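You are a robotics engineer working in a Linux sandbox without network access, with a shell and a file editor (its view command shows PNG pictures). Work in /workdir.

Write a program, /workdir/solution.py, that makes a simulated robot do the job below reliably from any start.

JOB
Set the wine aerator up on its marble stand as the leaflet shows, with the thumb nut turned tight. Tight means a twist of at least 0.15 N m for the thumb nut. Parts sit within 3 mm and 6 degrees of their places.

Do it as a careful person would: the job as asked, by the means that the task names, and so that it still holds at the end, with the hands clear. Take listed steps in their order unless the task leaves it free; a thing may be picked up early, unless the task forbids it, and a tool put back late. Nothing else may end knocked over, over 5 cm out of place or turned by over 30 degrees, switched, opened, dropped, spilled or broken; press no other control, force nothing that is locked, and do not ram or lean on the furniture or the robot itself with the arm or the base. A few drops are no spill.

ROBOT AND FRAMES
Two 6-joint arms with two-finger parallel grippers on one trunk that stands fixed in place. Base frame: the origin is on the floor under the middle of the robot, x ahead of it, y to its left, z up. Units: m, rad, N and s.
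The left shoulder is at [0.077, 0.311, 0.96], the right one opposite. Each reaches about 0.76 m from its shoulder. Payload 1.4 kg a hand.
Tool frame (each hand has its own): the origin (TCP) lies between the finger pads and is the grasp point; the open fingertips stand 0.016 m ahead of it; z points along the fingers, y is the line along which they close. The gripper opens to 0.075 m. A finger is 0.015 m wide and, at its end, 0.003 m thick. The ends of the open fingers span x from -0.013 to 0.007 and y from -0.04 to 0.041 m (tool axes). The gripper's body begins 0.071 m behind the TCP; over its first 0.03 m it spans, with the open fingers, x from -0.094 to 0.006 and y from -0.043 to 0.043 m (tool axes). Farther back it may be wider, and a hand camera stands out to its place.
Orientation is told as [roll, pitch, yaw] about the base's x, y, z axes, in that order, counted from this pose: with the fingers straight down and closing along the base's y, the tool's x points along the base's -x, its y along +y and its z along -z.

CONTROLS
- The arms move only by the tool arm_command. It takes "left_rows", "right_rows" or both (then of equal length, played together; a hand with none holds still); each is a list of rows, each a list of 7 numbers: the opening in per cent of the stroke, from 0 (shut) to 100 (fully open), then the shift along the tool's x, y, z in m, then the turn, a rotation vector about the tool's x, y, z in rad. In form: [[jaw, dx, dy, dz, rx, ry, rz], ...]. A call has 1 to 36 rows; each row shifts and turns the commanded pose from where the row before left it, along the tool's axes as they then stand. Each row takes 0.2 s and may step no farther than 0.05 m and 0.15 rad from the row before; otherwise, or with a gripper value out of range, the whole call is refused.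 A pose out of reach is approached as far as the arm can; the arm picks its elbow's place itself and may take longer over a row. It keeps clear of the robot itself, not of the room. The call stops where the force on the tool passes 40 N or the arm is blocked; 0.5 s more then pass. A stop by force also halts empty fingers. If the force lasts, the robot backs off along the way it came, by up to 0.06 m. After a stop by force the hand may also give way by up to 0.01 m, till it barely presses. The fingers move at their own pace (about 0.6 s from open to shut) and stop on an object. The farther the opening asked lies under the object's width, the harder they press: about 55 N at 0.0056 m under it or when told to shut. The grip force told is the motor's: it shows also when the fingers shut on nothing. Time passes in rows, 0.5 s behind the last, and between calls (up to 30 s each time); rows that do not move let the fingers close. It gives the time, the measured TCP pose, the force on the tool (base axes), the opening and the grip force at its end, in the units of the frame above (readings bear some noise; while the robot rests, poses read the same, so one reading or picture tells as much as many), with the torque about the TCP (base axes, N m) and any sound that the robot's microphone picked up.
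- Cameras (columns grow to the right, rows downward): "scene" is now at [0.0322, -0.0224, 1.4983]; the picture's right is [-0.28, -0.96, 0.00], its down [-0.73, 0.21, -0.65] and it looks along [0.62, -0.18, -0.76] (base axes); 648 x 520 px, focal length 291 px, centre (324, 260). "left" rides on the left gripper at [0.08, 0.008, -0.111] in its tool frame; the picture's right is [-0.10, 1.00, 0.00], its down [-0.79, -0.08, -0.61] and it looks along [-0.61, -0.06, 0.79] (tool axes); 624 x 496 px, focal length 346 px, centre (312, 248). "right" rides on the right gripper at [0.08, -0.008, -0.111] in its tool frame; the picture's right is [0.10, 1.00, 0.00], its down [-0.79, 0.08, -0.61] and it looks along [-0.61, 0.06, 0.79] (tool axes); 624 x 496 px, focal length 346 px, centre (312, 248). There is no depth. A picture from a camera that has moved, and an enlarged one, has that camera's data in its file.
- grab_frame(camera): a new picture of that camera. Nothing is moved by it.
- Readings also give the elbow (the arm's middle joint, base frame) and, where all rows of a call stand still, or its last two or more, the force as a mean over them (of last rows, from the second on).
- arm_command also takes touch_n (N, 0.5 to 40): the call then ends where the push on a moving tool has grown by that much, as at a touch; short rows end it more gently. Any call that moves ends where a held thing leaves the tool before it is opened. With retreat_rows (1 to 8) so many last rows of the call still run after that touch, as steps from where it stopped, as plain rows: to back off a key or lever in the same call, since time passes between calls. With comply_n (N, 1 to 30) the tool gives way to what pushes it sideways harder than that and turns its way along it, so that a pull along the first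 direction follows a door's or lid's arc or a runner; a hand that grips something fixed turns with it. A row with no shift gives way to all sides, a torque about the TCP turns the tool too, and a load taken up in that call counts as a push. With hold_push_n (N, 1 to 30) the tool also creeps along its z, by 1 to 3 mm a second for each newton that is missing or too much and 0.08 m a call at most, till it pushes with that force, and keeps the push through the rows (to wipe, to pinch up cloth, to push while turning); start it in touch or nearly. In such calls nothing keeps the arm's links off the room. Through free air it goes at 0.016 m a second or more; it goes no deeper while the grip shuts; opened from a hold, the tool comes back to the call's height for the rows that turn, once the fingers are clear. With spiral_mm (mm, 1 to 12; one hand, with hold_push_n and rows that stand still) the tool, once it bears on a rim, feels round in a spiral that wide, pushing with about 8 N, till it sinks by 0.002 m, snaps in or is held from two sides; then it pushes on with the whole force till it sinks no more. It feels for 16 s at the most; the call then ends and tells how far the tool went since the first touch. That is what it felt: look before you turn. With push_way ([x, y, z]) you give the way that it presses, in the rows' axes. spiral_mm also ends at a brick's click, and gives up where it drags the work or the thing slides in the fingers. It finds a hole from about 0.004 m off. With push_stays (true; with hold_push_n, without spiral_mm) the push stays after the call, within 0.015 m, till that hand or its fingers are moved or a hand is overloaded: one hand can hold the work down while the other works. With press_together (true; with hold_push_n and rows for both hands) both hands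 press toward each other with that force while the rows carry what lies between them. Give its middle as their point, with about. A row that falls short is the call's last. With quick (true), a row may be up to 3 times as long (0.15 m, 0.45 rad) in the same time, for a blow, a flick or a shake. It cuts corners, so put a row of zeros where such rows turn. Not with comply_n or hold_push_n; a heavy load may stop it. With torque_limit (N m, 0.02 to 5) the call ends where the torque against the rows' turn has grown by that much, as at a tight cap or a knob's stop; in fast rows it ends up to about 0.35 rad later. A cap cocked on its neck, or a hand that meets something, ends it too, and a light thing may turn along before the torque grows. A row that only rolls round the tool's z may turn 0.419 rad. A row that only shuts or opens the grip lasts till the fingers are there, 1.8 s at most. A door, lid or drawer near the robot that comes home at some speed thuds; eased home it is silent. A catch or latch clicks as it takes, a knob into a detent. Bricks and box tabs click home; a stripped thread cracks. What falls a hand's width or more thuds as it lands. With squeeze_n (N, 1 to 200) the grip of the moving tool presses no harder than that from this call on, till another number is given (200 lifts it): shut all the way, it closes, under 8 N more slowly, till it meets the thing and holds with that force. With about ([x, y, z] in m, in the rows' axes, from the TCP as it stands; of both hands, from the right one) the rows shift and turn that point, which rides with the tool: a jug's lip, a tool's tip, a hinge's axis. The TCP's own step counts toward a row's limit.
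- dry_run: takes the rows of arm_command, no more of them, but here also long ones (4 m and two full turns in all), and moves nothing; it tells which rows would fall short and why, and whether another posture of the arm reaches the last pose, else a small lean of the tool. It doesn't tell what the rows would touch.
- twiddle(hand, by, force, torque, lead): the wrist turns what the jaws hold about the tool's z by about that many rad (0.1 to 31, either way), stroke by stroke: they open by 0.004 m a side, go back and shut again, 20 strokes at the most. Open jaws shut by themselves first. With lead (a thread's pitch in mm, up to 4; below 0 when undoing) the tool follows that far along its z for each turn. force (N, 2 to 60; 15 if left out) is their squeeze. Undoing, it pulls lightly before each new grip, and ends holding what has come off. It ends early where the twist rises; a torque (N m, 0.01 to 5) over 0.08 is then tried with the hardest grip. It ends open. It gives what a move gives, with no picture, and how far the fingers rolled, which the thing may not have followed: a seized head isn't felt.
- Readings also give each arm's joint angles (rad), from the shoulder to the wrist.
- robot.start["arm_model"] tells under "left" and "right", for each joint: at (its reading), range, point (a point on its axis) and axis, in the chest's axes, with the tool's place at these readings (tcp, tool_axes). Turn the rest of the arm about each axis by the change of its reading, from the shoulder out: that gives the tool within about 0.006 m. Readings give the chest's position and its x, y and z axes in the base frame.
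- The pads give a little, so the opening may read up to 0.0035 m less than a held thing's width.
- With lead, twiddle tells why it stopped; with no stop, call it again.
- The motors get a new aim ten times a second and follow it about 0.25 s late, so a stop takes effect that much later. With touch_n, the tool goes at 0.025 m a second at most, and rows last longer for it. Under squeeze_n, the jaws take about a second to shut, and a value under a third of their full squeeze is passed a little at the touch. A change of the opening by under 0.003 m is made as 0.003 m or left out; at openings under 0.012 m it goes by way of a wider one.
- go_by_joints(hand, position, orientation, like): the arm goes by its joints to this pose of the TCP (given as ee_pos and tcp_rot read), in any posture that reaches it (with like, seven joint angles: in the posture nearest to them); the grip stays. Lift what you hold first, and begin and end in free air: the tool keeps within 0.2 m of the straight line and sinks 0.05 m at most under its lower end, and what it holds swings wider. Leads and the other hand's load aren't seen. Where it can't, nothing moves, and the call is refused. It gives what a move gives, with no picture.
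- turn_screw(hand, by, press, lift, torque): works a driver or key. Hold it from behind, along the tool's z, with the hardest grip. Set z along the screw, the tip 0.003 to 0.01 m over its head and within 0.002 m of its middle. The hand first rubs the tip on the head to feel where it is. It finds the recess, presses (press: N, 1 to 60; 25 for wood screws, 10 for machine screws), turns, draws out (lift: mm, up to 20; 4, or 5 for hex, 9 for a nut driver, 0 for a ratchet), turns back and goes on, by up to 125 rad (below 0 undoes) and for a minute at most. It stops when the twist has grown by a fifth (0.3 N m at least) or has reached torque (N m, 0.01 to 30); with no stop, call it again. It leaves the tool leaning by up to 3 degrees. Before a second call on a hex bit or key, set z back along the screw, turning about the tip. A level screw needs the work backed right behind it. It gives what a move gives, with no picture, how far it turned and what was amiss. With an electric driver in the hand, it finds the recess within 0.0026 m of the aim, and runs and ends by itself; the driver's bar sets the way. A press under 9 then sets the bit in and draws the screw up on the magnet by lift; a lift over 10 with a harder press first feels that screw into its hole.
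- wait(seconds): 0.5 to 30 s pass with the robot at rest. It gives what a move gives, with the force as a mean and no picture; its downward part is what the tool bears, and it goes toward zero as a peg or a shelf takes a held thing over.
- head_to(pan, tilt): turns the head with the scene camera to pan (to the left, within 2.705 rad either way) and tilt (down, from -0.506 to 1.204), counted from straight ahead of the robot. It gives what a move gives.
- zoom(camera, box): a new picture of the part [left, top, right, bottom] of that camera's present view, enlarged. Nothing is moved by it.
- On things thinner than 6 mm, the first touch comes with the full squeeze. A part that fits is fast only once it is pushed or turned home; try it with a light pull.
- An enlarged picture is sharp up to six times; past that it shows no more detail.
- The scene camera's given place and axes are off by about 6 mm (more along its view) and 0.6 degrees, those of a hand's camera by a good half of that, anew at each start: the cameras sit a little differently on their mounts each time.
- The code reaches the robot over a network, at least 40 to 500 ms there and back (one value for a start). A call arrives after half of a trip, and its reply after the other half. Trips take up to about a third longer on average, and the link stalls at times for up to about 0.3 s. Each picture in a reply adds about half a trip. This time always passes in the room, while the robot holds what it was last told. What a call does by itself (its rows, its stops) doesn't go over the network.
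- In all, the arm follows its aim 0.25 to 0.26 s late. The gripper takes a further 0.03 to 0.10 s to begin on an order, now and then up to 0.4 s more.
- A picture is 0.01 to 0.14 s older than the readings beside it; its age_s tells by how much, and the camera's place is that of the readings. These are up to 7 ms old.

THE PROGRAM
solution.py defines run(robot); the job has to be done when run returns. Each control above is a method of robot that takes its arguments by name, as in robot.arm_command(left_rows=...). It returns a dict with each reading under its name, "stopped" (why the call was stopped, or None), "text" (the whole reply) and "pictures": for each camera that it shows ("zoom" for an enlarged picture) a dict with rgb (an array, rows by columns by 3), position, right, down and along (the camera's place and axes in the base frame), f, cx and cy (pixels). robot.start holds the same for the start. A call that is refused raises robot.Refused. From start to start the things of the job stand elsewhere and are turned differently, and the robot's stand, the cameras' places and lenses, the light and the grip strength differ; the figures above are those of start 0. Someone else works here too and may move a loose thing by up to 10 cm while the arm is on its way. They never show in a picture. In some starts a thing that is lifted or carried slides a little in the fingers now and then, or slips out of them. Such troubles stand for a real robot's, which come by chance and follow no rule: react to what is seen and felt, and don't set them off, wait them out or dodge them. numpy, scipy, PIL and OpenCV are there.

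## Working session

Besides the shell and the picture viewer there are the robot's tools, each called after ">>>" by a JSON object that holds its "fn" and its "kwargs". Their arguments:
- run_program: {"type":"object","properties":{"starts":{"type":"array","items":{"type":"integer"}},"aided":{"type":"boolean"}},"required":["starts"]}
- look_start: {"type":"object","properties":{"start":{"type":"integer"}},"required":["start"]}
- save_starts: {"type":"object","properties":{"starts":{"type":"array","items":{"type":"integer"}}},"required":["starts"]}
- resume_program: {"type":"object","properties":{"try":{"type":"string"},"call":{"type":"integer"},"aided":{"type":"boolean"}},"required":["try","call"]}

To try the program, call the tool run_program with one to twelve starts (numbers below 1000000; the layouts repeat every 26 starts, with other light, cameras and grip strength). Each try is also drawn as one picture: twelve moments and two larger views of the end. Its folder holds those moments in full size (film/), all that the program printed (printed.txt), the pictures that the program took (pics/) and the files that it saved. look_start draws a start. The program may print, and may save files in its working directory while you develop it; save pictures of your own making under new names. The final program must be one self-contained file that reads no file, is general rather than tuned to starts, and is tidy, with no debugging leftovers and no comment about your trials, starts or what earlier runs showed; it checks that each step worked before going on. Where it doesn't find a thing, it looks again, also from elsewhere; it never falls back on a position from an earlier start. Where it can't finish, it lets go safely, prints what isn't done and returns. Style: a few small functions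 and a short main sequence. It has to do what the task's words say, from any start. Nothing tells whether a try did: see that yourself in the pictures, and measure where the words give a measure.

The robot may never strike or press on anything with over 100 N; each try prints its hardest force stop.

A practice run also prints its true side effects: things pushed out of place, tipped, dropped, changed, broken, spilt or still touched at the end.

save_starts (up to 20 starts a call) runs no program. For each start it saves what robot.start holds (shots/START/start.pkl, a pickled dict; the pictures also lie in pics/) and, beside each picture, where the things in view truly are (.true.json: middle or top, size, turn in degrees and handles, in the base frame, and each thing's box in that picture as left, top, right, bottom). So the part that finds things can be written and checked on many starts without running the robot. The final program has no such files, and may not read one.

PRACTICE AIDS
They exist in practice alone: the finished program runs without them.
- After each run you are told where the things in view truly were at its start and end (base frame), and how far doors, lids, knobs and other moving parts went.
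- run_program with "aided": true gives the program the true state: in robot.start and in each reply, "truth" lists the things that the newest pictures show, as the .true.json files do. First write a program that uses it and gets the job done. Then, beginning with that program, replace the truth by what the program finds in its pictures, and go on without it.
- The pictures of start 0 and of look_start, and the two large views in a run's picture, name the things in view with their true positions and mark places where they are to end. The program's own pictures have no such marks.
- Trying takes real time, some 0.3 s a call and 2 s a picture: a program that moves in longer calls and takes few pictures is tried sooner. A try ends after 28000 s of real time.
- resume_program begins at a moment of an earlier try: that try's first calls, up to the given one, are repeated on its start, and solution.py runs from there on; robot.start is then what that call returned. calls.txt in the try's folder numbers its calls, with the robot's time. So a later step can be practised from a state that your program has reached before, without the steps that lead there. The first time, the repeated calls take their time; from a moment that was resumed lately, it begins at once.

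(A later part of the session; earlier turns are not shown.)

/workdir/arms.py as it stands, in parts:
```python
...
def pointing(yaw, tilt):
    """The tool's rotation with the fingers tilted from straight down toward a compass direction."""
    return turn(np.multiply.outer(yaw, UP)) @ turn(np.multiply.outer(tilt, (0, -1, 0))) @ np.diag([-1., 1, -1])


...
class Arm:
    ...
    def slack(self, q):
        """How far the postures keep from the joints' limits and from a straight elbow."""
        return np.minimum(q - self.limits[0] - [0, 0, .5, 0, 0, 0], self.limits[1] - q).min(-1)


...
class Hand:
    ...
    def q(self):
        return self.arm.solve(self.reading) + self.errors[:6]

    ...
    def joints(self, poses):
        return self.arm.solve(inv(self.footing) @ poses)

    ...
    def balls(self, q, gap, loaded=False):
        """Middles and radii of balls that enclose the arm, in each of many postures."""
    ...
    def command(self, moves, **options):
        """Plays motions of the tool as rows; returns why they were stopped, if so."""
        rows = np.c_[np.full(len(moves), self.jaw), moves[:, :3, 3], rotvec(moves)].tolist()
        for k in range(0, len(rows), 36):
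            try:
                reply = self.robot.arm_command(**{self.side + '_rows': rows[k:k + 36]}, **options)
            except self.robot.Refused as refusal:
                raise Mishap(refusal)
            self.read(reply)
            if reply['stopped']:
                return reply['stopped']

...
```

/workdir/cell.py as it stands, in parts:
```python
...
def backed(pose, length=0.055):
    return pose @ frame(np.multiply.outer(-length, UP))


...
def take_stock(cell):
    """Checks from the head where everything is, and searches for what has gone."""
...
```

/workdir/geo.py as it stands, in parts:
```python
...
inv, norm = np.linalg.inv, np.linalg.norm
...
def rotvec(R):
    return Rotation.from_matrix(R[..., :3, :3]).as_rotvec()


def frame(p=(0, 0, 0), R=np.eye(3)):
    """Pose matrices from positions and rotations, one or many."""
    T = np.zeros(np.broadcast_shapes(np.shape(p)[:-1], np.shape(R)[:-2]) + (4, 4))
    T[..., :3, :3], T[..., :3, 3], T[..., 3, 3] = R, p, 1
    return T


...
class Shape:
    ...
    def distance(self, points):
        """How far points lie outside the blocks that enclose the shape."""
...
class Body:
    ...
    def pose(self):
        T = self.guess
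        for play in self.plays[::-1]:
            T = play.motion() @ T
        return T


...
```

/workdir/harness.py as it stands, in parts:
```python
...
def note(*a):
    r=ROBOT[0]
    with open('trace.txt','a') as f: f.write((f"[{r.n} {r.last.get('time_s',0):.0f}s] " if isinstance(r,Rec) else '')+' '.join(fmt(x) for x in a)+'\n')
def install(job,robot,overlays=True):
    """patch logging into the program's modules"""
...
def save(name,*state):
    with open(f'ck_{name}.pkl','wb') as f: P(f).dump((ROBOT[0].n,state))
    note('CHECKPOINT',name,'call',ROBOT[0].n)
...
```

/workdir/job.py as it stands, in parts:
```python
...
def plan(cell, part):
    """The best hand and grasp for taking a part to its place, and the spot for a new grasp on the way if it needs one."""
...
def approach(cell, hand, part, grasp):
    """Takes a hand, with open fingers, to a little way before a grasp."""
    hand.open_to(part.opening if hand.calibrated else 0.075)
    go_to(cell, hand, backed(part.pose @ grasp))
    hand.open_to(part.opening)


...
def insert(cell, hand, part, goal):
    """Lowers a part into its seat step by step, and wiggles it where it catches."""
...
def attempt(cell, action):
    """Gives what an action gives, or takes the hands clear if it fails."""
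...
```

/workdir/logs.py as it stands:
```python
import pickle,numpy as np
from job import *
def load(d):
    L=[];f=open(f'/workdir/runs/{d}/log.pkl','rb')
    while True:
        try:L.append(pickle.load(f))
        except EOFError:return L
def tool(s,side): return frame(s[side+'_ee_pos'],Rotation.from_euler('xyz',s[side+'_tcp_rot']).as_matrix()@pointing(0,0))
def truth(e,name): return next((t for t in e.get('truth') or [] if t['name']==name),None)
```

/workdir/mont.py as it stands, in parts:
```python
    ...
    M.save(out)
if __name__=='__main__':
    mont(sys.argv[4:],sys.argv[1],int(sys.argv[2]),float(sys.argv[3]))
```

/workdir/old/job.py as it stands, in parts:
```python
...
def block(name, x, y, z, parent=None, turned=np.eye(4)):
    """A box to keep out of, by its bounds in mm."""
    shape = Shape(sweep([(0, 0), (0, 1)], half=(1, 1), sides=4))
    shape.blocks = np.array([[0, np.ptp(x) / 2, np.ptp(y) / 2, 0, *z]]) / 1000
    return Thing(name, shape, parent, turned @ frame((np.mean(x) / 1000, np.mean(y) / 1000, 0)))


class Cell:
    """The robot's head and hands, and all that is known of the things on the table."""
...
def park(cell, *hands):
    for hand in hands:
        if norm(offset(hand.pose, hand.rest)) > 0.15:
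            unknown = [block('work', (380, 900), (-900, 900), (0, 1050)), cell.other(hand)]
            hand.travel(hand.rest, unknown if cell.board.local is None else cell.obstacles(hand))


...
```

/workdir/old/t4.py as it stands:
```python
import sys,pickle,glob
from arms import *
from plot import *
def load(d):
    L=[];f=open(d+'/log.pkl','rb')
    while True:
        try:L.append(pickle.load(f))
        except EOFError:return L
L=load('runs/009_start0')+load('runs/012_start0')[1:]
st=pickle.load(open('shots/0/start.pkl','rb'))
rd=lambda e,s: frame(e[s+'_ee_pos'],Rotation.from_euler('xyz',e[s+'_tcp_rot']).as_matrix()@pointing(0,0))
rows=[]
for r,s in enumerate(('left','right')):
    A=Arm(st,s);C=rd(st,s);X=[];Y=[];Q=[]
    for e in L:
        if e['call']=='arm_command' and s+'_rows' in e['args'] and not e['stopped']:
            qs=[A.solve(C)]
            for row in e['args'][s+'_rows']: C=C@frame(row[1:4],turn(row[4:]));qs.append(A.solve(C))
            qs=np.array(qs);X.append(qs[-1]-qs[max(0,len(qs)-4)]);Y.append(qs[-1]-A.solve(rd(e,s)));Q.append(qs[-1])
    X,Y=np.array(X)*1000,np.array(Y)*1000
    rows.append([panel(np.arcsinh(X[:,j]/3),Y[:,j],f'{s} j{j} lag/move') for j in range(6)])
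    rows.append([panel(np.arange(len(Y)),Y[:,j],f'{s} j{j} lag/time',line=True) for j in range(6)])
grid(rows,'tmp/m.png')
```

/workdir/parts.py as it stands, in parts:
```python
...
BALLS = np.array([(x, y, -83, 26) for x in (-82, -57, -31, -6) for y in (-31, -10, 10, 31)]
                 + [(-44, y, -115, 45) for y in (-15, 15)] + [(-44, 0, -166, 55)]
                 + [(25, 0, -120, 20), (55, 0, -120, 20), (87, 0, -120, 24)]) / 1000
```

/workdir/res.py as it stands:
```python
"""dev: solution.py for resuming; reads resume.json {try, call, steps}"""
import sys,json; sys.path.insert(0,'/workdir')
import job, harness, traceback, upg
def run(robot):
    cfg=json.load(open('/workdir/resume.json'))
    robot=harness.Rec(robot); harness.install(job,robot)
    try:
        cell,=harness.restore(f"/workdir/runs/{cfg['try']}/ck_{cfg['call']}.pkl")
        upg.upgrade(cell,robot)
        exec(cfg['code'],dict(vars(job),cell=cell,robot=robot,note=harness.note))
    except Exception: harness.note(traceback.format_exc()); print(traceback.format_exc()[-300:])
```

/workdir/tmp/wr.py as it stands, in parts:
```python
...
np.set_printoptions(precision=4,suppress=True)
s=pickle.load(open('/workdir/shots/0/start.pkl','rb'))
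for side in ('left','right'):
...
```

View /workdir/tmp/m.png

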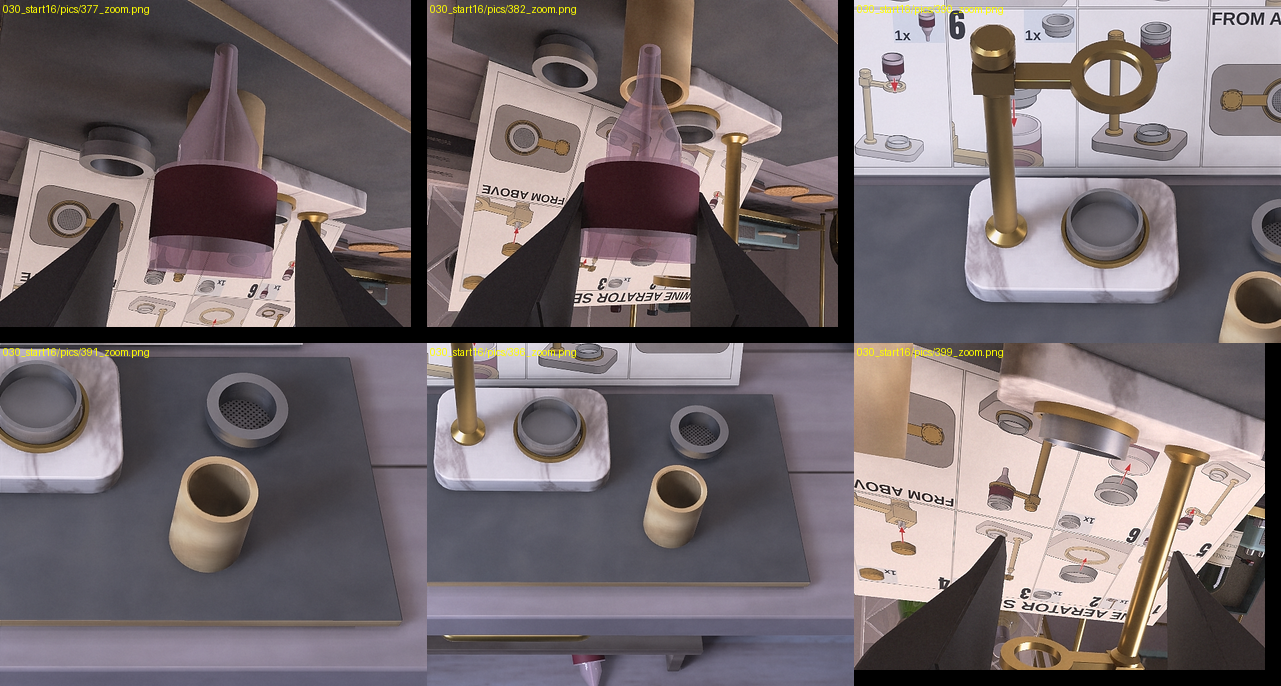

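```bash
cd /workdir && cat t4.py; cat emu.py | head -40; python - <<'EOF'
from PIL import Image
a=[Image.open(f'runs/030_start{n}/film.png').crop((0,600,1280,1000)) for n in (14,19)]
o=Image.new('RGB',(1280,800)); o.paste(a[0],(0,0)); o.paste(a[1],(0,400)); o.save('tmp/m.png')
EOF
```

```text
import job,cell as C,harness,sys,time,os
from job import *
from emu import Emu
import arms
os.chdir('tmp')
S={}
def note(*a):
    if a[0]=='found': S[a[1]]=a[2]
    if a[0] in('found board','found stand'): S[a[0][6:]]=a[1]
job.note=C.note=note
def fake(s,moves,**k):
    for m in moves: s.reading=s.reading@m
arms.Hand.command=fake
N={'stand':'marble aerator stand','sieve':'sediment sieve','aerator':'wine aerator'}
for n in map(int,sys.argv[1:]):
    rb=Emu(n);cell=Cell(rb)
    take_stock(cell);T=rb.truth;d0=cell.stand.middle-T[N['stand']]['centre'];out=[]
    for p in cell.parts:
        t=T[N.get(p.name,p.name)]
        out.append(f"{p.name.split()[-1]} {S[p.name]:.2f} "+('NONE' if p.local is None else f"{np.abs(p.middle-t['centre']-d0).max()*1000:.0f}mm t{np.degrees(np.arccos(p.pose[2,2])):.0f}/{t['tilt']}"))
    print(n,f"b{S['board']:.2f} s{S['stand']:.2f}",' | '.join(out),f"holder {S['holder']:.2f}",None if cell.holder.local is None else ((inv(cell.board.pose)@cell.holder.pose)[:2,3]*1000).round(),flush=True)
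"""dev only: offline head camera from the tiles of run 008"""
import glob,cv2,json,pickle,numpy as np
from dev import rawpic
class Emu:
    class Refused(Exception): pass
    def __init__(s,n):
        d=f'/workdir/runs/008_start{n}'
        s.start=pickle.load(open(f'/workdir/shots/{n}/start.pkl','rb'))
        s.wide=rawpic(sorted(glob.glob(d+'/pics/*_scene.png'))[-1])
        Z=[rawpic(f) for f in sorted(glob.glob(d+'/pics/*_zoom.png'))]
        s.big=np.vstack([np.hstack([z['rgb'] for z in Z[4*j:4*j+4]]) for j in range(3)]); s.z=Z[0]
        s.truth={t['name']:t for t in json.load(open(f'/workdir/shots/{n}/pics/000_scene.true.json'))['things']}; s.count=0
        L=[];f=open(d+'/log.pkl','rb')
        while True:
            try:L.append(pickle.load(f))
            except EOFError:break
        s.last=L[-1]['state']
    def head_to(s,**k): return s.last
    def grab_frame(s,camera): return {'pictures':{'scene':s.wide}}
    def zoom(s,camera,box):
        s.count+=1
        w=s.wide;k=648/(box[2]-box[0]);p=dict(w,f=w['f']*k,cx=(w['cx']-box[0])*k,cy=(w['cy']-box[1])*k)
        def warp(im,c):
            a=c['f']/p['f'];im=cv2.GaussianBlur(im,(0,0),max(0.01,0.9*np.sqrt(max(a*a-1,0))))
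            return cv2.warpAffine(im,np.array([[a,0,c['cx']-.5-a*(p['cx']-.5)],[0,a,c['cy']-.5-a*(p['cy']-.5)]]),(648,520),flags=cv2.INTER_LINEAR|cv2.WARP_INVERSE_MAP)
        m=warp(np.full(s.big.shape,255,np.uint8),s.z)>250
        im=np.where(m,warp(s.big,s.z),warp(w['rgb'],w)).astype(float)
        p['rgb']=(im+np.random.randn(*im.shape)*(2 if k<5 else 0)).clip(0,255).astype(np.uint8)
        return {'pictures':{'zoom':p}}
NAMES={'stand':'marble aerator stand','cup':'drip cup','arm':'ring arm','aerator':'wine aerator','sieve':'sediment sieve','nut':'thumb nut','board':'black work board'}
```

View /workdir/tmp/m.png

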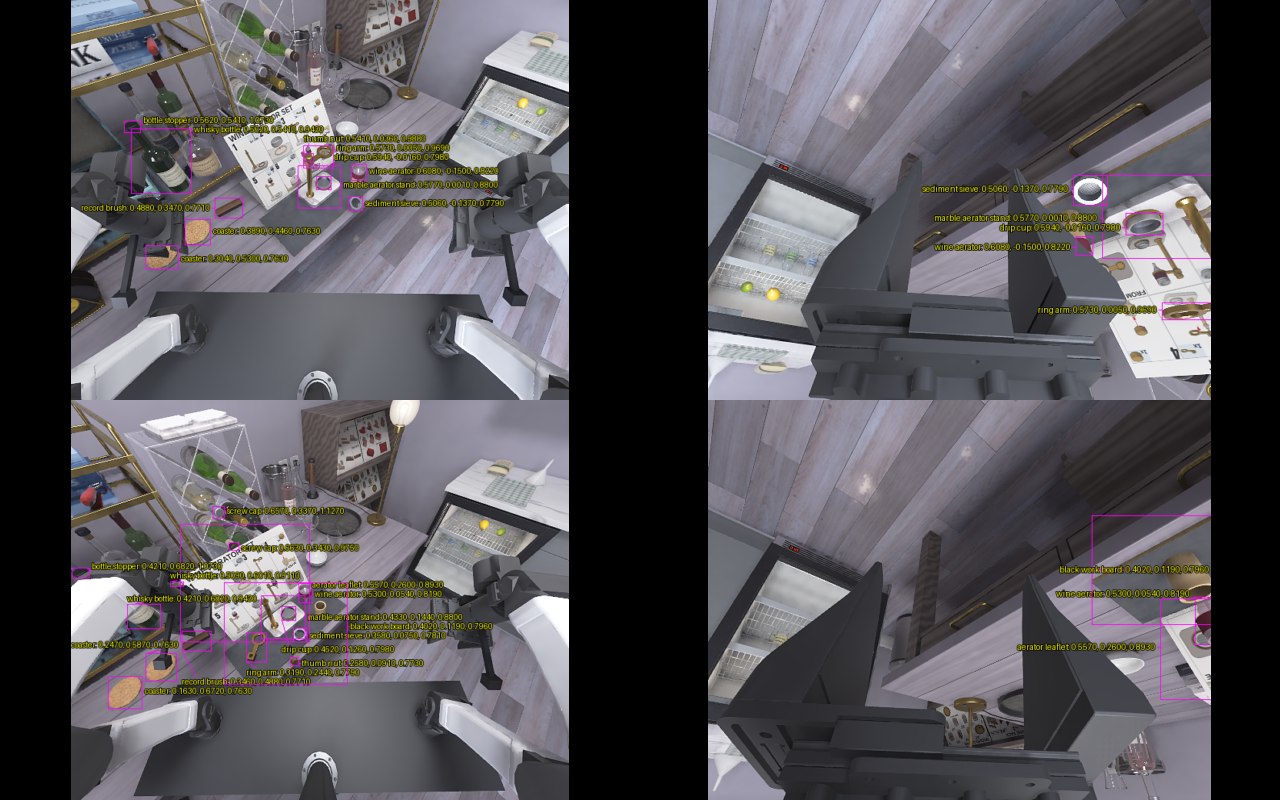

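>>> {"fn": "save_starts", "kwargs": {"starts": [13,14,15,16,17,18,19,20]}}

```text
shots/13: start.pkl, pics/000_scene.true.json, pics/000_right.true.json, pics/000_left.true.json
shots/14: start.pkl, pics/000_scene.true.json, pics/000_right.true.json, pics/000_left.true.json
shots/15: start.pkl, pics/000_scene.true.json, pics/000_right.true.json, pics/000_left.true.json
shots/16: start.pkl, pics/000_scene.true.json, pics/000_right.true.json, pics/000_left.true.json
shots/17: start.pkl, pics/000_scene.true.json, pics/000_right.true.json, pics/000_left.true.json
shots/18: start.pkl, pics/000_scene.true.json, pics/000_right.true.json, pics/000_left.true.json
shots/19: start.pkl, pics/000_scene.true.json, pics/000_right.true.json, pics/000_left.true.json
shots/20: start.pkl, pics/000_scene.true.json, pics/000_right.true.json, pics/000_left.true.json
```

```bash
cd /workdir && cat t3.py; cat > solution.py <<'EOF'
import sys; sys.path.insert(0,'/workdir')
import job, harness, traceback
def run(robot):
    robot=harness.Rec(robot); harness.install(job,robot)
    cell=job.Cell(robot)
    for _ in range(4): job.attempt(cell,job.advance)
EOF
```

```text
import job,cell as C,harness,sys,time,os
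from job import *
from emu import Emu
import arms
os.chdir('tmp')
def note(*a): print('   ',' '.join(harness.fmt(x) for x in a))
job.note=C.note=note
def fake(s,moves,**k):
    for m in moves: s.reading=s.reading@m
arms.Hand.command=fake
for n in map(int,sys.argv[1:]):
    print('start',n);rb=Emu(n);cell=Cell(rb);t=time.time()
    take_stock(cell);print(' t',time.time()-t, 'holder',None if cell.holder.local is None else (inv(cell.board.pose)@cell.holder.pose)[:3,3])
    for p in cell.parts:
        try:
            if p.local is not None: plan(cell,p)
        except Mishap as e: print(e)
        p.put(p.home,p.base)
        if p is cell.nut: print('    strokes',[len(stroke_of(cell,h)) for h in cell.hands])
    print(' t',time.time()-t)
```

>>> {"fn": "run_program", "kwargs": {"starts": [19], "aided": true}}

```text
start 19: the program ran to its end; ended at 168 s after 121 calls; force stops 0; side effects: none; picture: runs/032_start19/film.png
truly, at the start (base frame, m): marble aerator stand middle [0.433, 0.144, 0.88], turned -45.0 degrees; drip cup middle [0.274, 0.168, 0.778], turned -45.0 degrees; ring arm middle [0.318, 0.29, 0.779], turned 145.0 degrees; wine aerator middle [0.53, 0.054, 0.819], turned -91.0 degrees; sediment sieve middle [0.358, 0.075, 0.781], turned 113.0 degrees; thumb nut middle [0.258, 0.091, 0.773], turned 125.0 degrees; record brush middle [0.346, 0.488, 0.771], turned -53.0 degrees; aerator leaflet middle [0.557, 0.26, 0.893], turned -45.0 degrees; coaster middle [0.247, 0.587, 0.763], turned -35.0 degrees; whisky bottle middle [0.509, 0.601, 0.911], turned -57.0 degrees; black work board middle [0.402, 0.119, 0.796], turned -45.0 degrees; screw cap middle [0.663, 0.343, 0.975], turned 135.0 degrees; whisky bottle middle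 [0.421, 0.682, 0.943], turned -35.0 degrees; screw cap middle [0.657, 0.337, 1.127], turned 135.0 degrees; booklet middle [0.663, 0.491, 0.855], turned 45.0 degrees; booklet middle [0.658, 0.505, 0.855], turned 45.0 degrees
truly, at the end (base frame, m): marble aerator stand middle [0.433, 0.144, 0.88], turned -45.0 degrees; drip cup middle [0.451, 0.125, 0.798], turned -75.0 degrees; ring arm middle [0.43, 0.147, 0.968], turned -45.0 degrees; wine aerator middle [0.53, 0.054, 0.819], turned -91.0 degrees; sediment sieve middle [0.358, 0.075, 0.781], turned 113.0 degrees; thumb nut middle [0.258, 0.091, 0.773], turned 125.0 degrees; black work board middle [0.402, 0.119, 0.796], turned -45.0 degrees; aerator leaflet middle [0.557, 0.26, 0.893], turned -45.0 degrees; middle table drawer middle [0.469, 0.186, 0.639], slid to 0.0 (shut 0.0, open 0.33); record brush middle [0.346, 0.488, 0.771], turned -53.0 degrees
truly, parts that move: middle table drawer slides from 0 (shut) to 330 (open) mm: 0 at the start, 0 to 0 on the way, 0 at the end
A step failed: the thumb nut is not where it was
```

```bash
cd /workdir && sed -n 60,125p runs/030_start19/calls.txt | tr '\n' ';' | sed 's/arm_command/A/g; s/zoom/z/g; s/ s / /g'; echo; grep "plan\|MISHAP\|MISSED\|study" runs/032_start19/trace.txt | cut -c1-150;  python - <<'EOF'
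from PIL import Image
Image.open(f'runs/030_start19/film.png').crop((0,0,1280,600)).save('tmp/m.png')
EOF
ls -a runs/030_start19
```

```text
60 92.6 A;61 92.8 z;62 94.8 A;63 95.6 A;64 97.1 A;65 98.8 A;66 102.7 A;67 102.9 z;68 103.5 z;69 104.2 z;70 104.8 z;71 105.4 z;72 106.1 z;73 106.7 z;74 108.7 A;75 110.2 A;76 111.0 A;77 111.9 A;78 112.1 z;79 112.7 z;80 113.3 z;81 114.0 z;82 114.6 z;83 115.2 z;84 115.8 z;85 118.2 A;86 119.5 A;87 120.3 A;88 121.8 A;89 123.3 A;90 124.2 A;91 125.5 A;92 125.6 z;93 126.3 z;94 127.0 z;95 127.6 z;96 128.2 z;97 128.9 z;98 129.5 z;99 131.7 A;100 133.2 A;101 134.0 A;102 134.9 A;103 135.2 z;104 135.9 z;105 136.5 z;106 137.3 z;107 138.0 z;108 138.6 z;109 139.3 z;110 141.5 A;111 142.8 A;112 143.7 A;113 145.1 A;114 146.6 A;115 147.5 A;116 148.8 A;117 148.9 z;118 149.7 z;119 150.3 z;120 151.1 z;121 151.8 z;122 152.5 z;123 153.2 z;124 155.4 A;125 156.9 A;
[13 6s] plan drip cup right 1.038 (8,3) False
[54 72s] plan ring arm left 1.821 (3,1) True
[83 114s] plan ring arm left 0.7821 (0,3) False
[114 152s] plan thumb nut left 0.7018 (6,7) False
[117 161s] study thumb nut 0.4935 p[251.8  92.7 777.1] yaw-55.3 tilt92.3
[117 161s] MISHAP the thumb nut is not where it was
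.
..
calls.txt
film
film.png
pics
printed.txt
solution.py
```

View /workdir/tmp/m.png

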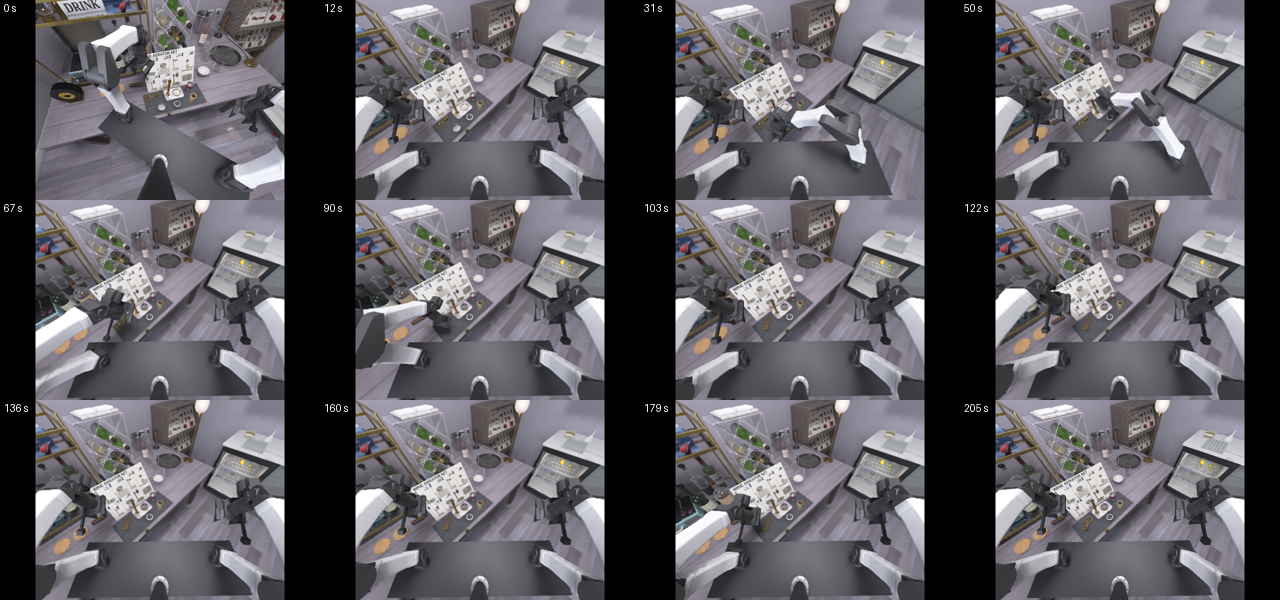

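```bash
cd /workdir && cp res.py solution.py && python - <<'EOF'
import json
code='''
import harness
cell.ring_arm.local=None
take_stock(cell)
hand,grasp,spot=plan(cell,cell.ring_arm)
note('goal',backed(cell.ring_arm.pose@grasp),hand.joints(backed(cell.ring_arm.pose@grasp)).round(2).tolist())
orig=robot.r.arm_command
def ac(**k):
    note('DRY',robot.r.dry_run(**{a:b for a,b in k.items() if 'rows' in a})['text'])
    r=orig(**k); note('TEXT',r['text'][:400]); return r
robot.r.arm_command=ac
attempt(cell,lambda c:approach(c,hand,c.ring_arm,grasp))
'''
json.dump({"try":"032_start19","call":54,"code":code},open('/workdir/resume.json','w'))
EOF
ls runs/032_start19
```

```text
calls.txt
ck_114.pkl
ck_13.pkl
ck_54.pkl
ck_83.pkl
film
film.png
log.pkl
ov
pics
printed.txt
solution.py
trace.txt
```

>>> {"fn": "resume_program", "kwargs": {"try": "030_start19", "call": 66, "aided": true}}

```text
start 19: the program ran to its end; ended at 123 s after 25 calls; force stops 0; side effects: none; picture: runs/033_start19/film.png
truly, at the start (base frame, m): marble aerator stand middle [0.433, 0.144, 0.88], turned -45.0 degrees; drip cup middle [0.274, 0.168, 0.778], turned -45.0 degrees; ring arm middle [0.318, 0.29, 0.779], turned 145.0 degrees; wine aerator middle [0.53, 0.054, 0.819], turned -91.0 degrees; sediment sieve middle [0.358, 0.075, 0.781], turned 113.0 degrees; thumb nut middle [0.258, 0.091, 0.773], turned 125.0 degrees; record brush middle [0.346, 0.488, 0.771], turned -53.0 degrees; aerator leaflet middle [0.557, 0.26, 0.893], turned -45.0 degrees; coaster middle [0.247, 0.587, 0.763], turned -35.0 degrees; whisky bottle middle [0.509, 0.601, 0.911], turned -57.0 degrees; black work board middle [0.402, 0.119, 0.796], turned -45.0 degrees; screw cap middle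 [0.663, 0.343, 0.975], turned 135.0 degrees; whisky bottle middle [0.421, 0.682, 0.943], turned -35.0 degrees; screw cap middle [0.657, 0.337, 1.127], turned 135.0 degrees; booklet middle [0.663, 0.491, 0.855], turned 45.0 degrees; booklet middle [0.658, 0.505, 0.855], turned 45.0 degrees
truly, at the end (base frame, m): marble aerator stand middle [0.433, 0.144, 0.88], turned -45.0 degrees; drip cup middle [0.452, 0.126, 0.798], turned -75.0 degrees; ring arm middle [0.319, 0.244, 0.779], turned -10.0 degrees; wine aerator middle [0.53, 0.054, 0.819], turned -91.0 degrees; sediment sieve middle [0.358, 0.075, 0.781], turned 113.0 degrees; thumb nut middle [0.258, 0.091, 0.773], turned 125.0 degrees; black work board middle [0.402, 0.119, 0.796], turned -45.0 degrees; aerator leaflet middle [0.557, 0.26, 0.893], turned -45.0 degrees; record brush middle [0.346, 0.488, 0.771], turned -53.0 degrees; screw cap middle [0.663, 0.343, 0.975], turned 135.0 degrees; screw cap middle [0.657, 0.337, 1.127], turned 135.0 degrees; middle table drawer middle [0.469, 0.186, 0.639], slid to 0.0 (shut 0.0, open 0.33)
truly, parts that move: middle table drawer slides from 0 (shut) to 330 (open) mm: 0 at the start, 0 to 0 on the way, 0 at the end
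A step failed: the arm has met something
```

```bash
cd /workdir && grep -A14 "plan ring" runs/033_start19/trace.txt | cut -c1-700 | head -30
```

```text
[64 103s] plan ring arm left 0.7179 (0,3) False
[64 103s] goal p[250.4 262.8 847.1] yaw169.8 tilt154.8 [0.22, -0.44, 2.73, 0.42, 1.61, 0.04]
[64 103s]     way 0.067 [0.139 0.097] 1
[64 103s] DRY every row is in reach
[64 103s] TEXT time_s: 113.2
left_ee_pos: [0.2741, 0.1997, 0.9609]
left_tcp_rot: [0.0, -0.52, -0.262]
left_force: [2.3, -1.3, 2.8]
left_torque: [-0.03, 0.08, 0.03]
left_finger_gap: 0.0752
left_gripper_force: 0.0
left_joint angles: [0.478, -0.452, 0.0, 2.286, 0.798, 1.677, 0.188]
left_elbow: [-0.0251, 0.3442, 1.197]
right_ee_pos: [0.223, -0.3345, 1.0066]
right_tcp_rot: [-0.009, -0.229, -0.185]
```

```bash
cd /workdir && grep -A200 "plan ring" runs/033_start19/trace.txt | grep "^\[" | cut -c1-600; python - <<'EOF'
from logs import *
L=load('033_start19')
for e in L:
    if e['call']=='arm_command' and e['n']>64: print(e['n'],len(e['args'].get('left_rows',[])),e['state']['left_ee_pos'],e['state']['left_joint angles'],e['state']['left_force'],[l for l in e['text'].splitlines() if ':' not in l[:22]])
EOF
```

```text
[64 103s] plan ring arm left 0.7179 (0,3) False
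[64 103s] goal p[250.4 262.8 847.1] yaw169.8 tilt154.8 [0.22, -0.44, 2.73, 0.42, 1.61, 0.04]
[64 103s]     way 0.067 [0.139 0.097] 1
[64 103s] DRY every row is in reach
[64 103s] TEXT time_s: 113.2
[65 113s]       move left 5 d [ -27.  -125.5   58.2]mm [  9.4 -15.3  20.6]deg F [ 2.3 -1.3  2.8] T [-0.03  0.08  0.03] gap 0.0752 
[66 113s]     fit left x1.0 stand0.81 sway [-4.  10.7  2.8]mm [-0.3  0.6  0.8]deg 
[66 113s]     fit left x1.0 stand0.81 sway [ 1.4  9.8 -0.3]mm [-0.2  0.6  0.9]deg 
[66 113s]     way 0.006421 [0.0991 0.0364] 1
[66 113s] DRY left hand would fall short: row 4, 5 (row 4: the arm would meet the robot's body; short by 0.013 m and 0.017 rad; no clear posture reaches the last pose from here; it does with the tool turned by [-0.227, 0.052, -0.122] rad about the base axes)
[66 113s] TEXT time_s: 116.1
[67 116s]       move left 5 d [85.  46.1 83.7]mm [-3.7  4.2 -3.2]deg F [ 1.1 -1.7  1.9] T [0.07 0.06 0.06] gap 0.0752 
[67 116s] DRY every row is in reach
[67 116s] TEXT time_s: 117.5
[68 118s]       move left 3 d [-54.4 -26.8 -47.5]mm [ 2.  -2.5  2. ]deg F [ 1.1  0.3 -3.1] T [-0.07 -0.08 -0.03] gap 0.0752 
[68 118s] MISHAP the arm has met something
[68 118s] DRY every row is in reach
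[68 118s] TEXT time_s: 118.5
[69 118s]       move left 1 d [0. 0. 0.]mm [0. 0. 0.]deg F [ 0.4 -0.9 -2.9] T [-0.01 -0.05 -0.04] gap 0.0752 
[69 118s] DRY every row is in reach
[69 118s] TEXT time_s: 120.1
[70 120s]       move left 4 d [ -0.3   0.1 -40.1]mm [ 0. -0. -0.]deg F [ 0.8  0.7 -2.2] T [-0.04 -0.03 -0.05] gap 0.0752 
[70 120s] DRY every row is in reach
[70 120s] TEXT time_s: 121.8
[71 122s]       move left 4 d [-19.4  -0.4 -35.4]mm [-0.1 -0.1 -0.2]deg F [-0.2  2.  -3.8] T [-0.05 -0.04 -0.04] gap 0.0752 
[71 122s] DRY every row is in reach
[71 122s] TEXT time_s: 122.8
[72 123s]       move right 1 d [0. 0. 0.]mm [0. 0. 0.]deg F [0.5 0.6 0.9] T [-0.04  0.01 -0.07] gap 0.0752 
65 5 [0.2741, 0.1997, 0.9609] [0.478, -0.452, 0.0, 2.286, 0.798, 1.677, 0.188] [2.3, -1.3, 2.8] ["left joints allow a turn about the tool's z of: [2.443, -1.92]"]
67 5 [0.2629, 0.2387, 0.8773] [0.337, -0.443, 0.0, 2.606, 0.517, 1.658, 0.119] [1.1, -1.7, 1.9] ["left hand out of reach, approached as far as the arm can: row 4 (row 4: the arm would meet the robot's body; short by 0.01 m and 0.0 rad)", "left joints allow a turn about the tool's z of: [2.443, -2.094]"]
68 3 [0.2815, 0.2037, 0.9436] [0.45, -0.424, 0.0, 2.34, 0.717, 1.674, 0.169] [1.1, 0.3, -3.1] ["left joints allow a turn about the tool's z of: [2.443, -1.92]"]
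69 1 [0.2819, 0.2035, 0.944] [0.449, -0.424, 0.0, 2.339, 0.717, 1.674, 0.169] [0.4, -0.9, -2.9] ["left joints allow a turn about the tool's z of: [2.443, -1.92]"]
70 4 [0.2636, 0.2086, 0.9785] [0.466, -0.504, 0.0, 2.243, 0.895, 1.679, 0.183] [0.8, 0.7, -2.2] ["left joints allow a turn about the tool's z of: [2.443, -1.92]"]
71 4 [0.2621, 0.2083, 1.0202] [0.473, -0.487, 0.0, 2.068, 1.051, 1.682, 0.188] [-0.2, 2.0, -3.8] ["left joints allow a turn about the tool's z of: [2.443, -1.92]"]
72 0 [0.2622, 0.2082, 1.0202] [0.473, -0.487, 0.0, 2.068, 1.051, 1.682, 0.188] [-0.9, 2.2, -2.2] ["right joints allow a turn about the tool's z of: [2.269, -2.269]"]
```

```bash
cd /workdir && cat > solution.py <<'EOF'
import sys; sys.path.insert(0,'/workdir')
from job import *
import pickle
def run(robot):
    cell=Cell(robot); park(cell); out=[]; rng=np.random.default_rng(int(robot.start['right_ee_pos'][0]*1e4)+int(robot.start['pictures']['scene']['f']*100))
    while len(out)<500:
        hand=cell.hands[len(out)%2]; s=1 if hand.side=='left' else -1
        p=rng.uniform([.17,-.15,.775],[.36,.5,.92])*[1,s,1]
        T=frame(p,pointing(rng.uniform(-2.2,2.2),np.radians(rng.uniform(10,50))))
        W=np.array([hand.pose,frame((.08,0,.15))@T,T]); q=hand.joints(W[1:])
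        if hand.arm.slack(q).min()<.05: continue
        m,r=hand.balls(q[1],.075)
        if (m[:,0]-r)[m[:,2]-r<.95].min()>.22: continue
        M=inv(W[:-1])@W[1:]
        t=robot.dry_run(**{hand.side+'_rows':np.c_[[100,100],M[:,:3,3],rotvec(M)].tolist()})['text']
        out.append((hand.side,T,t))
    pickle.dump((out,{k:v for k,v in robot.start.items() if k!='pictures'}),open('dry.pkl','wb'))
EOF
```

```text
(no output)
```

>>> {"fn": "run_program", "kwargs": {"starts": [0,1], "aided": true}}

```text
start 0: the program ran to its end; ended at 175 s after 502 calls; force stops 0; side effects: none; picture: runs/034_start0/film.png
truly, at the start (base frame, m): marble aerator stand middle [0.508, -0.005, 0.88], turned -90.0 degrees; drip cup middle [0.413, 0.125, 0.778], turned -90.0 degrees; ring arm middle [0.518, 0.17, 0.779], turned -90.0 degrees; wine aerator middle [0.417, -0.202, 0.819], turned 158.0 degrees; sediment sieve middle [0.519, -0.187, 0.781], turned 6.0 degrees; thumb nut middle [0.372, -0.006, 0.778], turned 147.0 degrees
truly, at the end (base frame, m): marble aerator stand middle [0.508, -0.005, 0.88], turned -90.0 degrees; drip cup middle [0.413, 0.125, 0.778], turned -90.0 degrees; ring arm middle [0.518, 0.17, 0.779], turned -90.0 degrees; wine aerator middle [0.417, -0.202, 0.819], turned 158.0 degrees; sediment sieve middle [0.519, -0.187, 0.781], turned 6.0 degrees; thumb nut middle [0.372, -0.006, 0.778], turned 147.0 degrees

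start 1: the program ran to its end; ended at 114 s after 502 calls; force stops 0; side effects: none; picture: runs/034_start1/film.png
truly, at the start (base frame, m): marble aerator stand middle [0.458, 0.045, 0.88], turned -90.0 degrees; drip cup middle [0.363, 0.175, 0.778], turned -90.0 degrees; ring arm middle [0.468, 0.22, 0.779], turned -90.0 degrees; wine aerator middle [0.423, -0.083, 0.819], turned -113.0 degrees; sediment sieve middle [0.364, -0.206, 0.78], turned 53.0 degrees; thumb nut middle [0.307, 0.108, 0.772], turned 19.0 degrees; black work board middle [0.418, 0.05, 0.796], turned -90.0 degrees; aerator leaflet middle [0.628, 0.04, 0.893], turned -90.0 degrees; tumbler middle [0.63, -0.46, 0.806], turned -90.0 degrees; dip dish middle [0.62, -0.31, 0.78], turned -90.0 degrees
truly, at the end (base frame, m): marble aerator stand middle [0.458, 0.045, 0.88], turned -90.0 degrees; drip cup middle [0.363, 0.175, 0.778], turned -90.0 degrees; ring arm middle [0.468, 0.22, 0.779], turned -90.0 degrees; wine aerator middle [0.423, -0.083, 0.819], turned -113.0 degrees; sediment sieve middle [0.364, -0.206, 0.78], turned 53.0 degrees; thumb nut middle [0.307, 0.108, 0.772], turned 19.0 degrees; black work board middle [0.418, 0.05, 0.796], turned -90.0 degrees
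```

```bash
cd /workdir && cat > dry.py <<'EOF'
import pickle,re,collections,glob
from job import *
class R: start=pickle.load(open('shots/0/start.pkl','rb'))
cell=Cell(R); H={h.side:h for h in cell.hands}
D=sum([pickle.load(open(f,'rb'))[0] for f in glob.glob('runs/034_start*/dry.pkl')],[])
print(collections.Counter(re.sub(r'[-\d.]+','#',t)[:110] for *_,t in D).most_common(8))
bad=np.array(["robot's body" in t for *_,t in D]); ok=np.array(['every row' in t for *_,t in D])
B=[H[s].balls(H[s].joints(T),.075) for s,T,_ in D]; M=np.array([b[0] for b in B]); r=B[0][1]
def gap(b): return (b.distance(M)-r).min(1)
if __name__=='__main__':
    res=[]
    for x in range(100,200,10):
        for y in range(340,480,20):
            for lo,hi in product((0,800,850,870),(870,885,900,915,930)):
                if hi<=lo: continue
                g=gap(block('t',(-300,x),(-y,y),(lo,hi)))
                res.append(((bad&(g>0.0005)).sum()*3+(ok&(g<=0.0005)).sum(),(bad&(g>0.0005)).sum(),(ok&(g<=0.0005)).sum(),x,y,lo,hi))
    print(bad.sum(),ok.sum(),*sorted(res)[:8],sep='\n')
    g=gap(cell.room[-1]); print('now',(bad&(g>0.0005)).sum(),(ok&(g<=0.0005)).sum())
EOF
OPENBLAS_NUM_THREADS=1 python dry.py
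```

```text
[('every row is in reach', 711), ("right hand would fall short: row # (row #: the arm would meet the robot's body; short by # m and # rad; no cle", 151), ("left hand would fall short: row # (row #: the arm would meet the robot's body; short by # m and # rad; no clea", 136), ("right hand would fall short: row # (row #: the arm would meet the robot's body; short by # m and # rad; anothe", 1), ("left hand would fall short: row # (row #: the arm would meet the robot's body; short by # m and # rad; another", 1)]
289
711
(np.int64(183), np.int64(33), np.int64(84), 160, 440, 0, 870)
(np.int64(183), np.int64(33), np.int64(84), 160, 440, 800, 870)
(np.int64(186), np.int64(33), np.int64(87), 160, 460, 0, 870)
(np.int64(186), np.int64(33), np.int64(87), 160, 460, 800, 870)
(np.int64(193), np.int64(37), np.int64(82), 160, 420, 0, 870)
(np.int64(193), np.int64(37), np.int64(82), 160, 420, 800, 870)
(np.int64(200), np.int64(39), np.int64(83), 160, 440, 850, 870)
(np.int64(203), np.int64(39), np.int64(86), 160, 460, 850, 870)
now 99 131
```

```bash
cd /workdir && cat > tmp/p.py <<'EOF'
import sys; sys.path.insert(0,'/workdir')
from dry import *
im=np.full((640,1280,3),255,np.uint8)
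k=5+1+len(BALLS)-1
for m,b,(s,T,t) in zip(M,bad,D):
    c=m[k]; col=(0,0,255) if b else (0,160,0); sg=1 if s=='left' else -1
    cv2.circle(im,(int(c[0]*2400),int(640-(c[2]-.74)*2400)),2,col,-1)
    cv2.circle(im,(int(640+c[0]*2400),int(640-(sg*c[1]+.2)*800)),2,col,-1)
for x in (.05,.1,.15,.2): 
    for o in (0,640): cv2.line(im,(int(o+x*2400),0),(int(o+x*2400),640),(200,200,200))
for z in (.8,.85,.9,.95): cv2.line(im,(0,int(640-(z-.74)*2400)),(600,int(640-(z-.74)*2400)),(200,200,200))
for y in (0,.2,.4): cv2.line(im,(640,int(640-(y+.2)*800)),(1280,int(640-(y+.2)*800)),(200,200,200))
cv2.imwrite('tmp/m.png',im)
EOF
OPENBLAS_NUM_THREADS=1 python tmp/p.py >/dev/null
```

```text
(no output)
```

View /workdir/tmp/m.png

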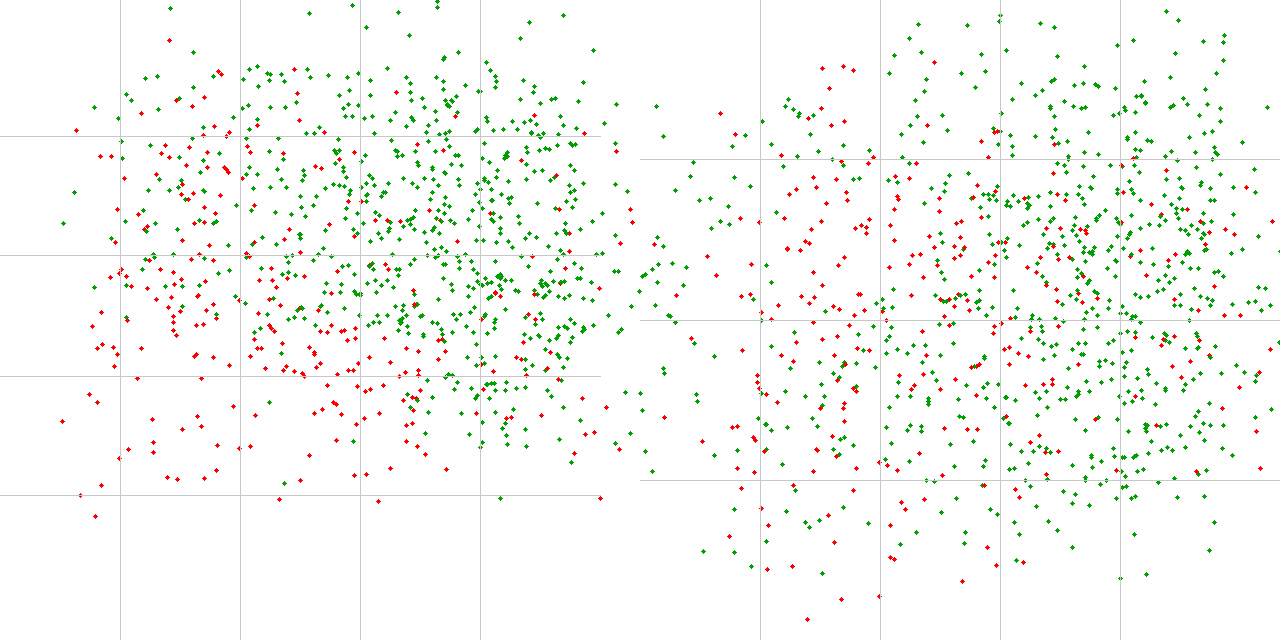

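```bash
cd /workdir && cat > tmp/p.py <<'EOF'
import sys; sys.path.insert(0,'/workdir')
from dry import *
from scipy.optimize import differential_evolution as de
print(H['left'].arm.points[:2])
A=M.copy(); A[...,1]=abs(A[...,1])
def g(p):
    x,y,hi,fx,fr,fh=p
    d1=norm(np.stack([A[...,0]-x,A[...,1]-y,A[...,2]-hi],-1).clip(0),axis=-1)
    d2=np.hypot((np.hypot(A[...,0]-fx,A[...,1]-.311)-fr).clip(0),(A[...,2]-fh).clip(0))
    return (np.minimum(d1,d2)-r).min(1)
def cost(p):
    d=g(p); s=1/(1+np.exp(-d/.002)); return 2*s[bad].sum()+(1-s)[ok].sum()
o=de(cost,[(.1,.2),(.3,.5),(.82,.93),(.0,.1),(.02,.1),(.9,1.05)],maxiter=40,popsize=8,seed=0)
d=g(o.x); print(o.x.round(3),(bad&(d>.0005)).sum(),(ok&(d<=.0005)).sum(),np.sort(d[bad])[-12:].round(3))
for p in ((.16,.4,.87,.057,.06,.97),(.16,.42,.86,.057,.06,.97),(.16,.42,.865,.057,.06,.99)):
    d=g(p); print(p,(bad&(d>.0005)).sum(),(ok&(d<=.0005)).sum(),np.sort(d[bad])[-12:].round(3))
EOF
OPENBLAS_NUM_THREADS=1 python tmp/p.py | tail -6
```

```text
[[0.05996    0.299988   0.9191    ]
 [0.07676216 0.31078464 0.96      ]]
[0.164 0.428 0.854 0.034 0.083 0.985] 6 57 [0.    0.    0.    0.    0.    0.    0.001 0.001 0.001 0.002 0.002 0.003]
(0.16, 0.4, 0.87, 0.057, 0.06, 0.97) 18 85 [0.005 0.005 0.006 0.007 0.007 0.009 0.01  0.011 0.013 0.013 0.016 0.016]
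(0.16, 0.42, 0.86, 0.057, 0.06, 0.97) 13 58 [0.001 0.002 0.002 0.002 0.002 0.002 0.003 0.003 0.004 0.005 0.013 0.017]
(0.16, 0.42, 0.865, 0.057, 0.06, 0.99) 10 78 [0.    0.    0.001 0.001 0.001 0.002 0.002 0.002 0.002 0.003 0.012 0.013]
```

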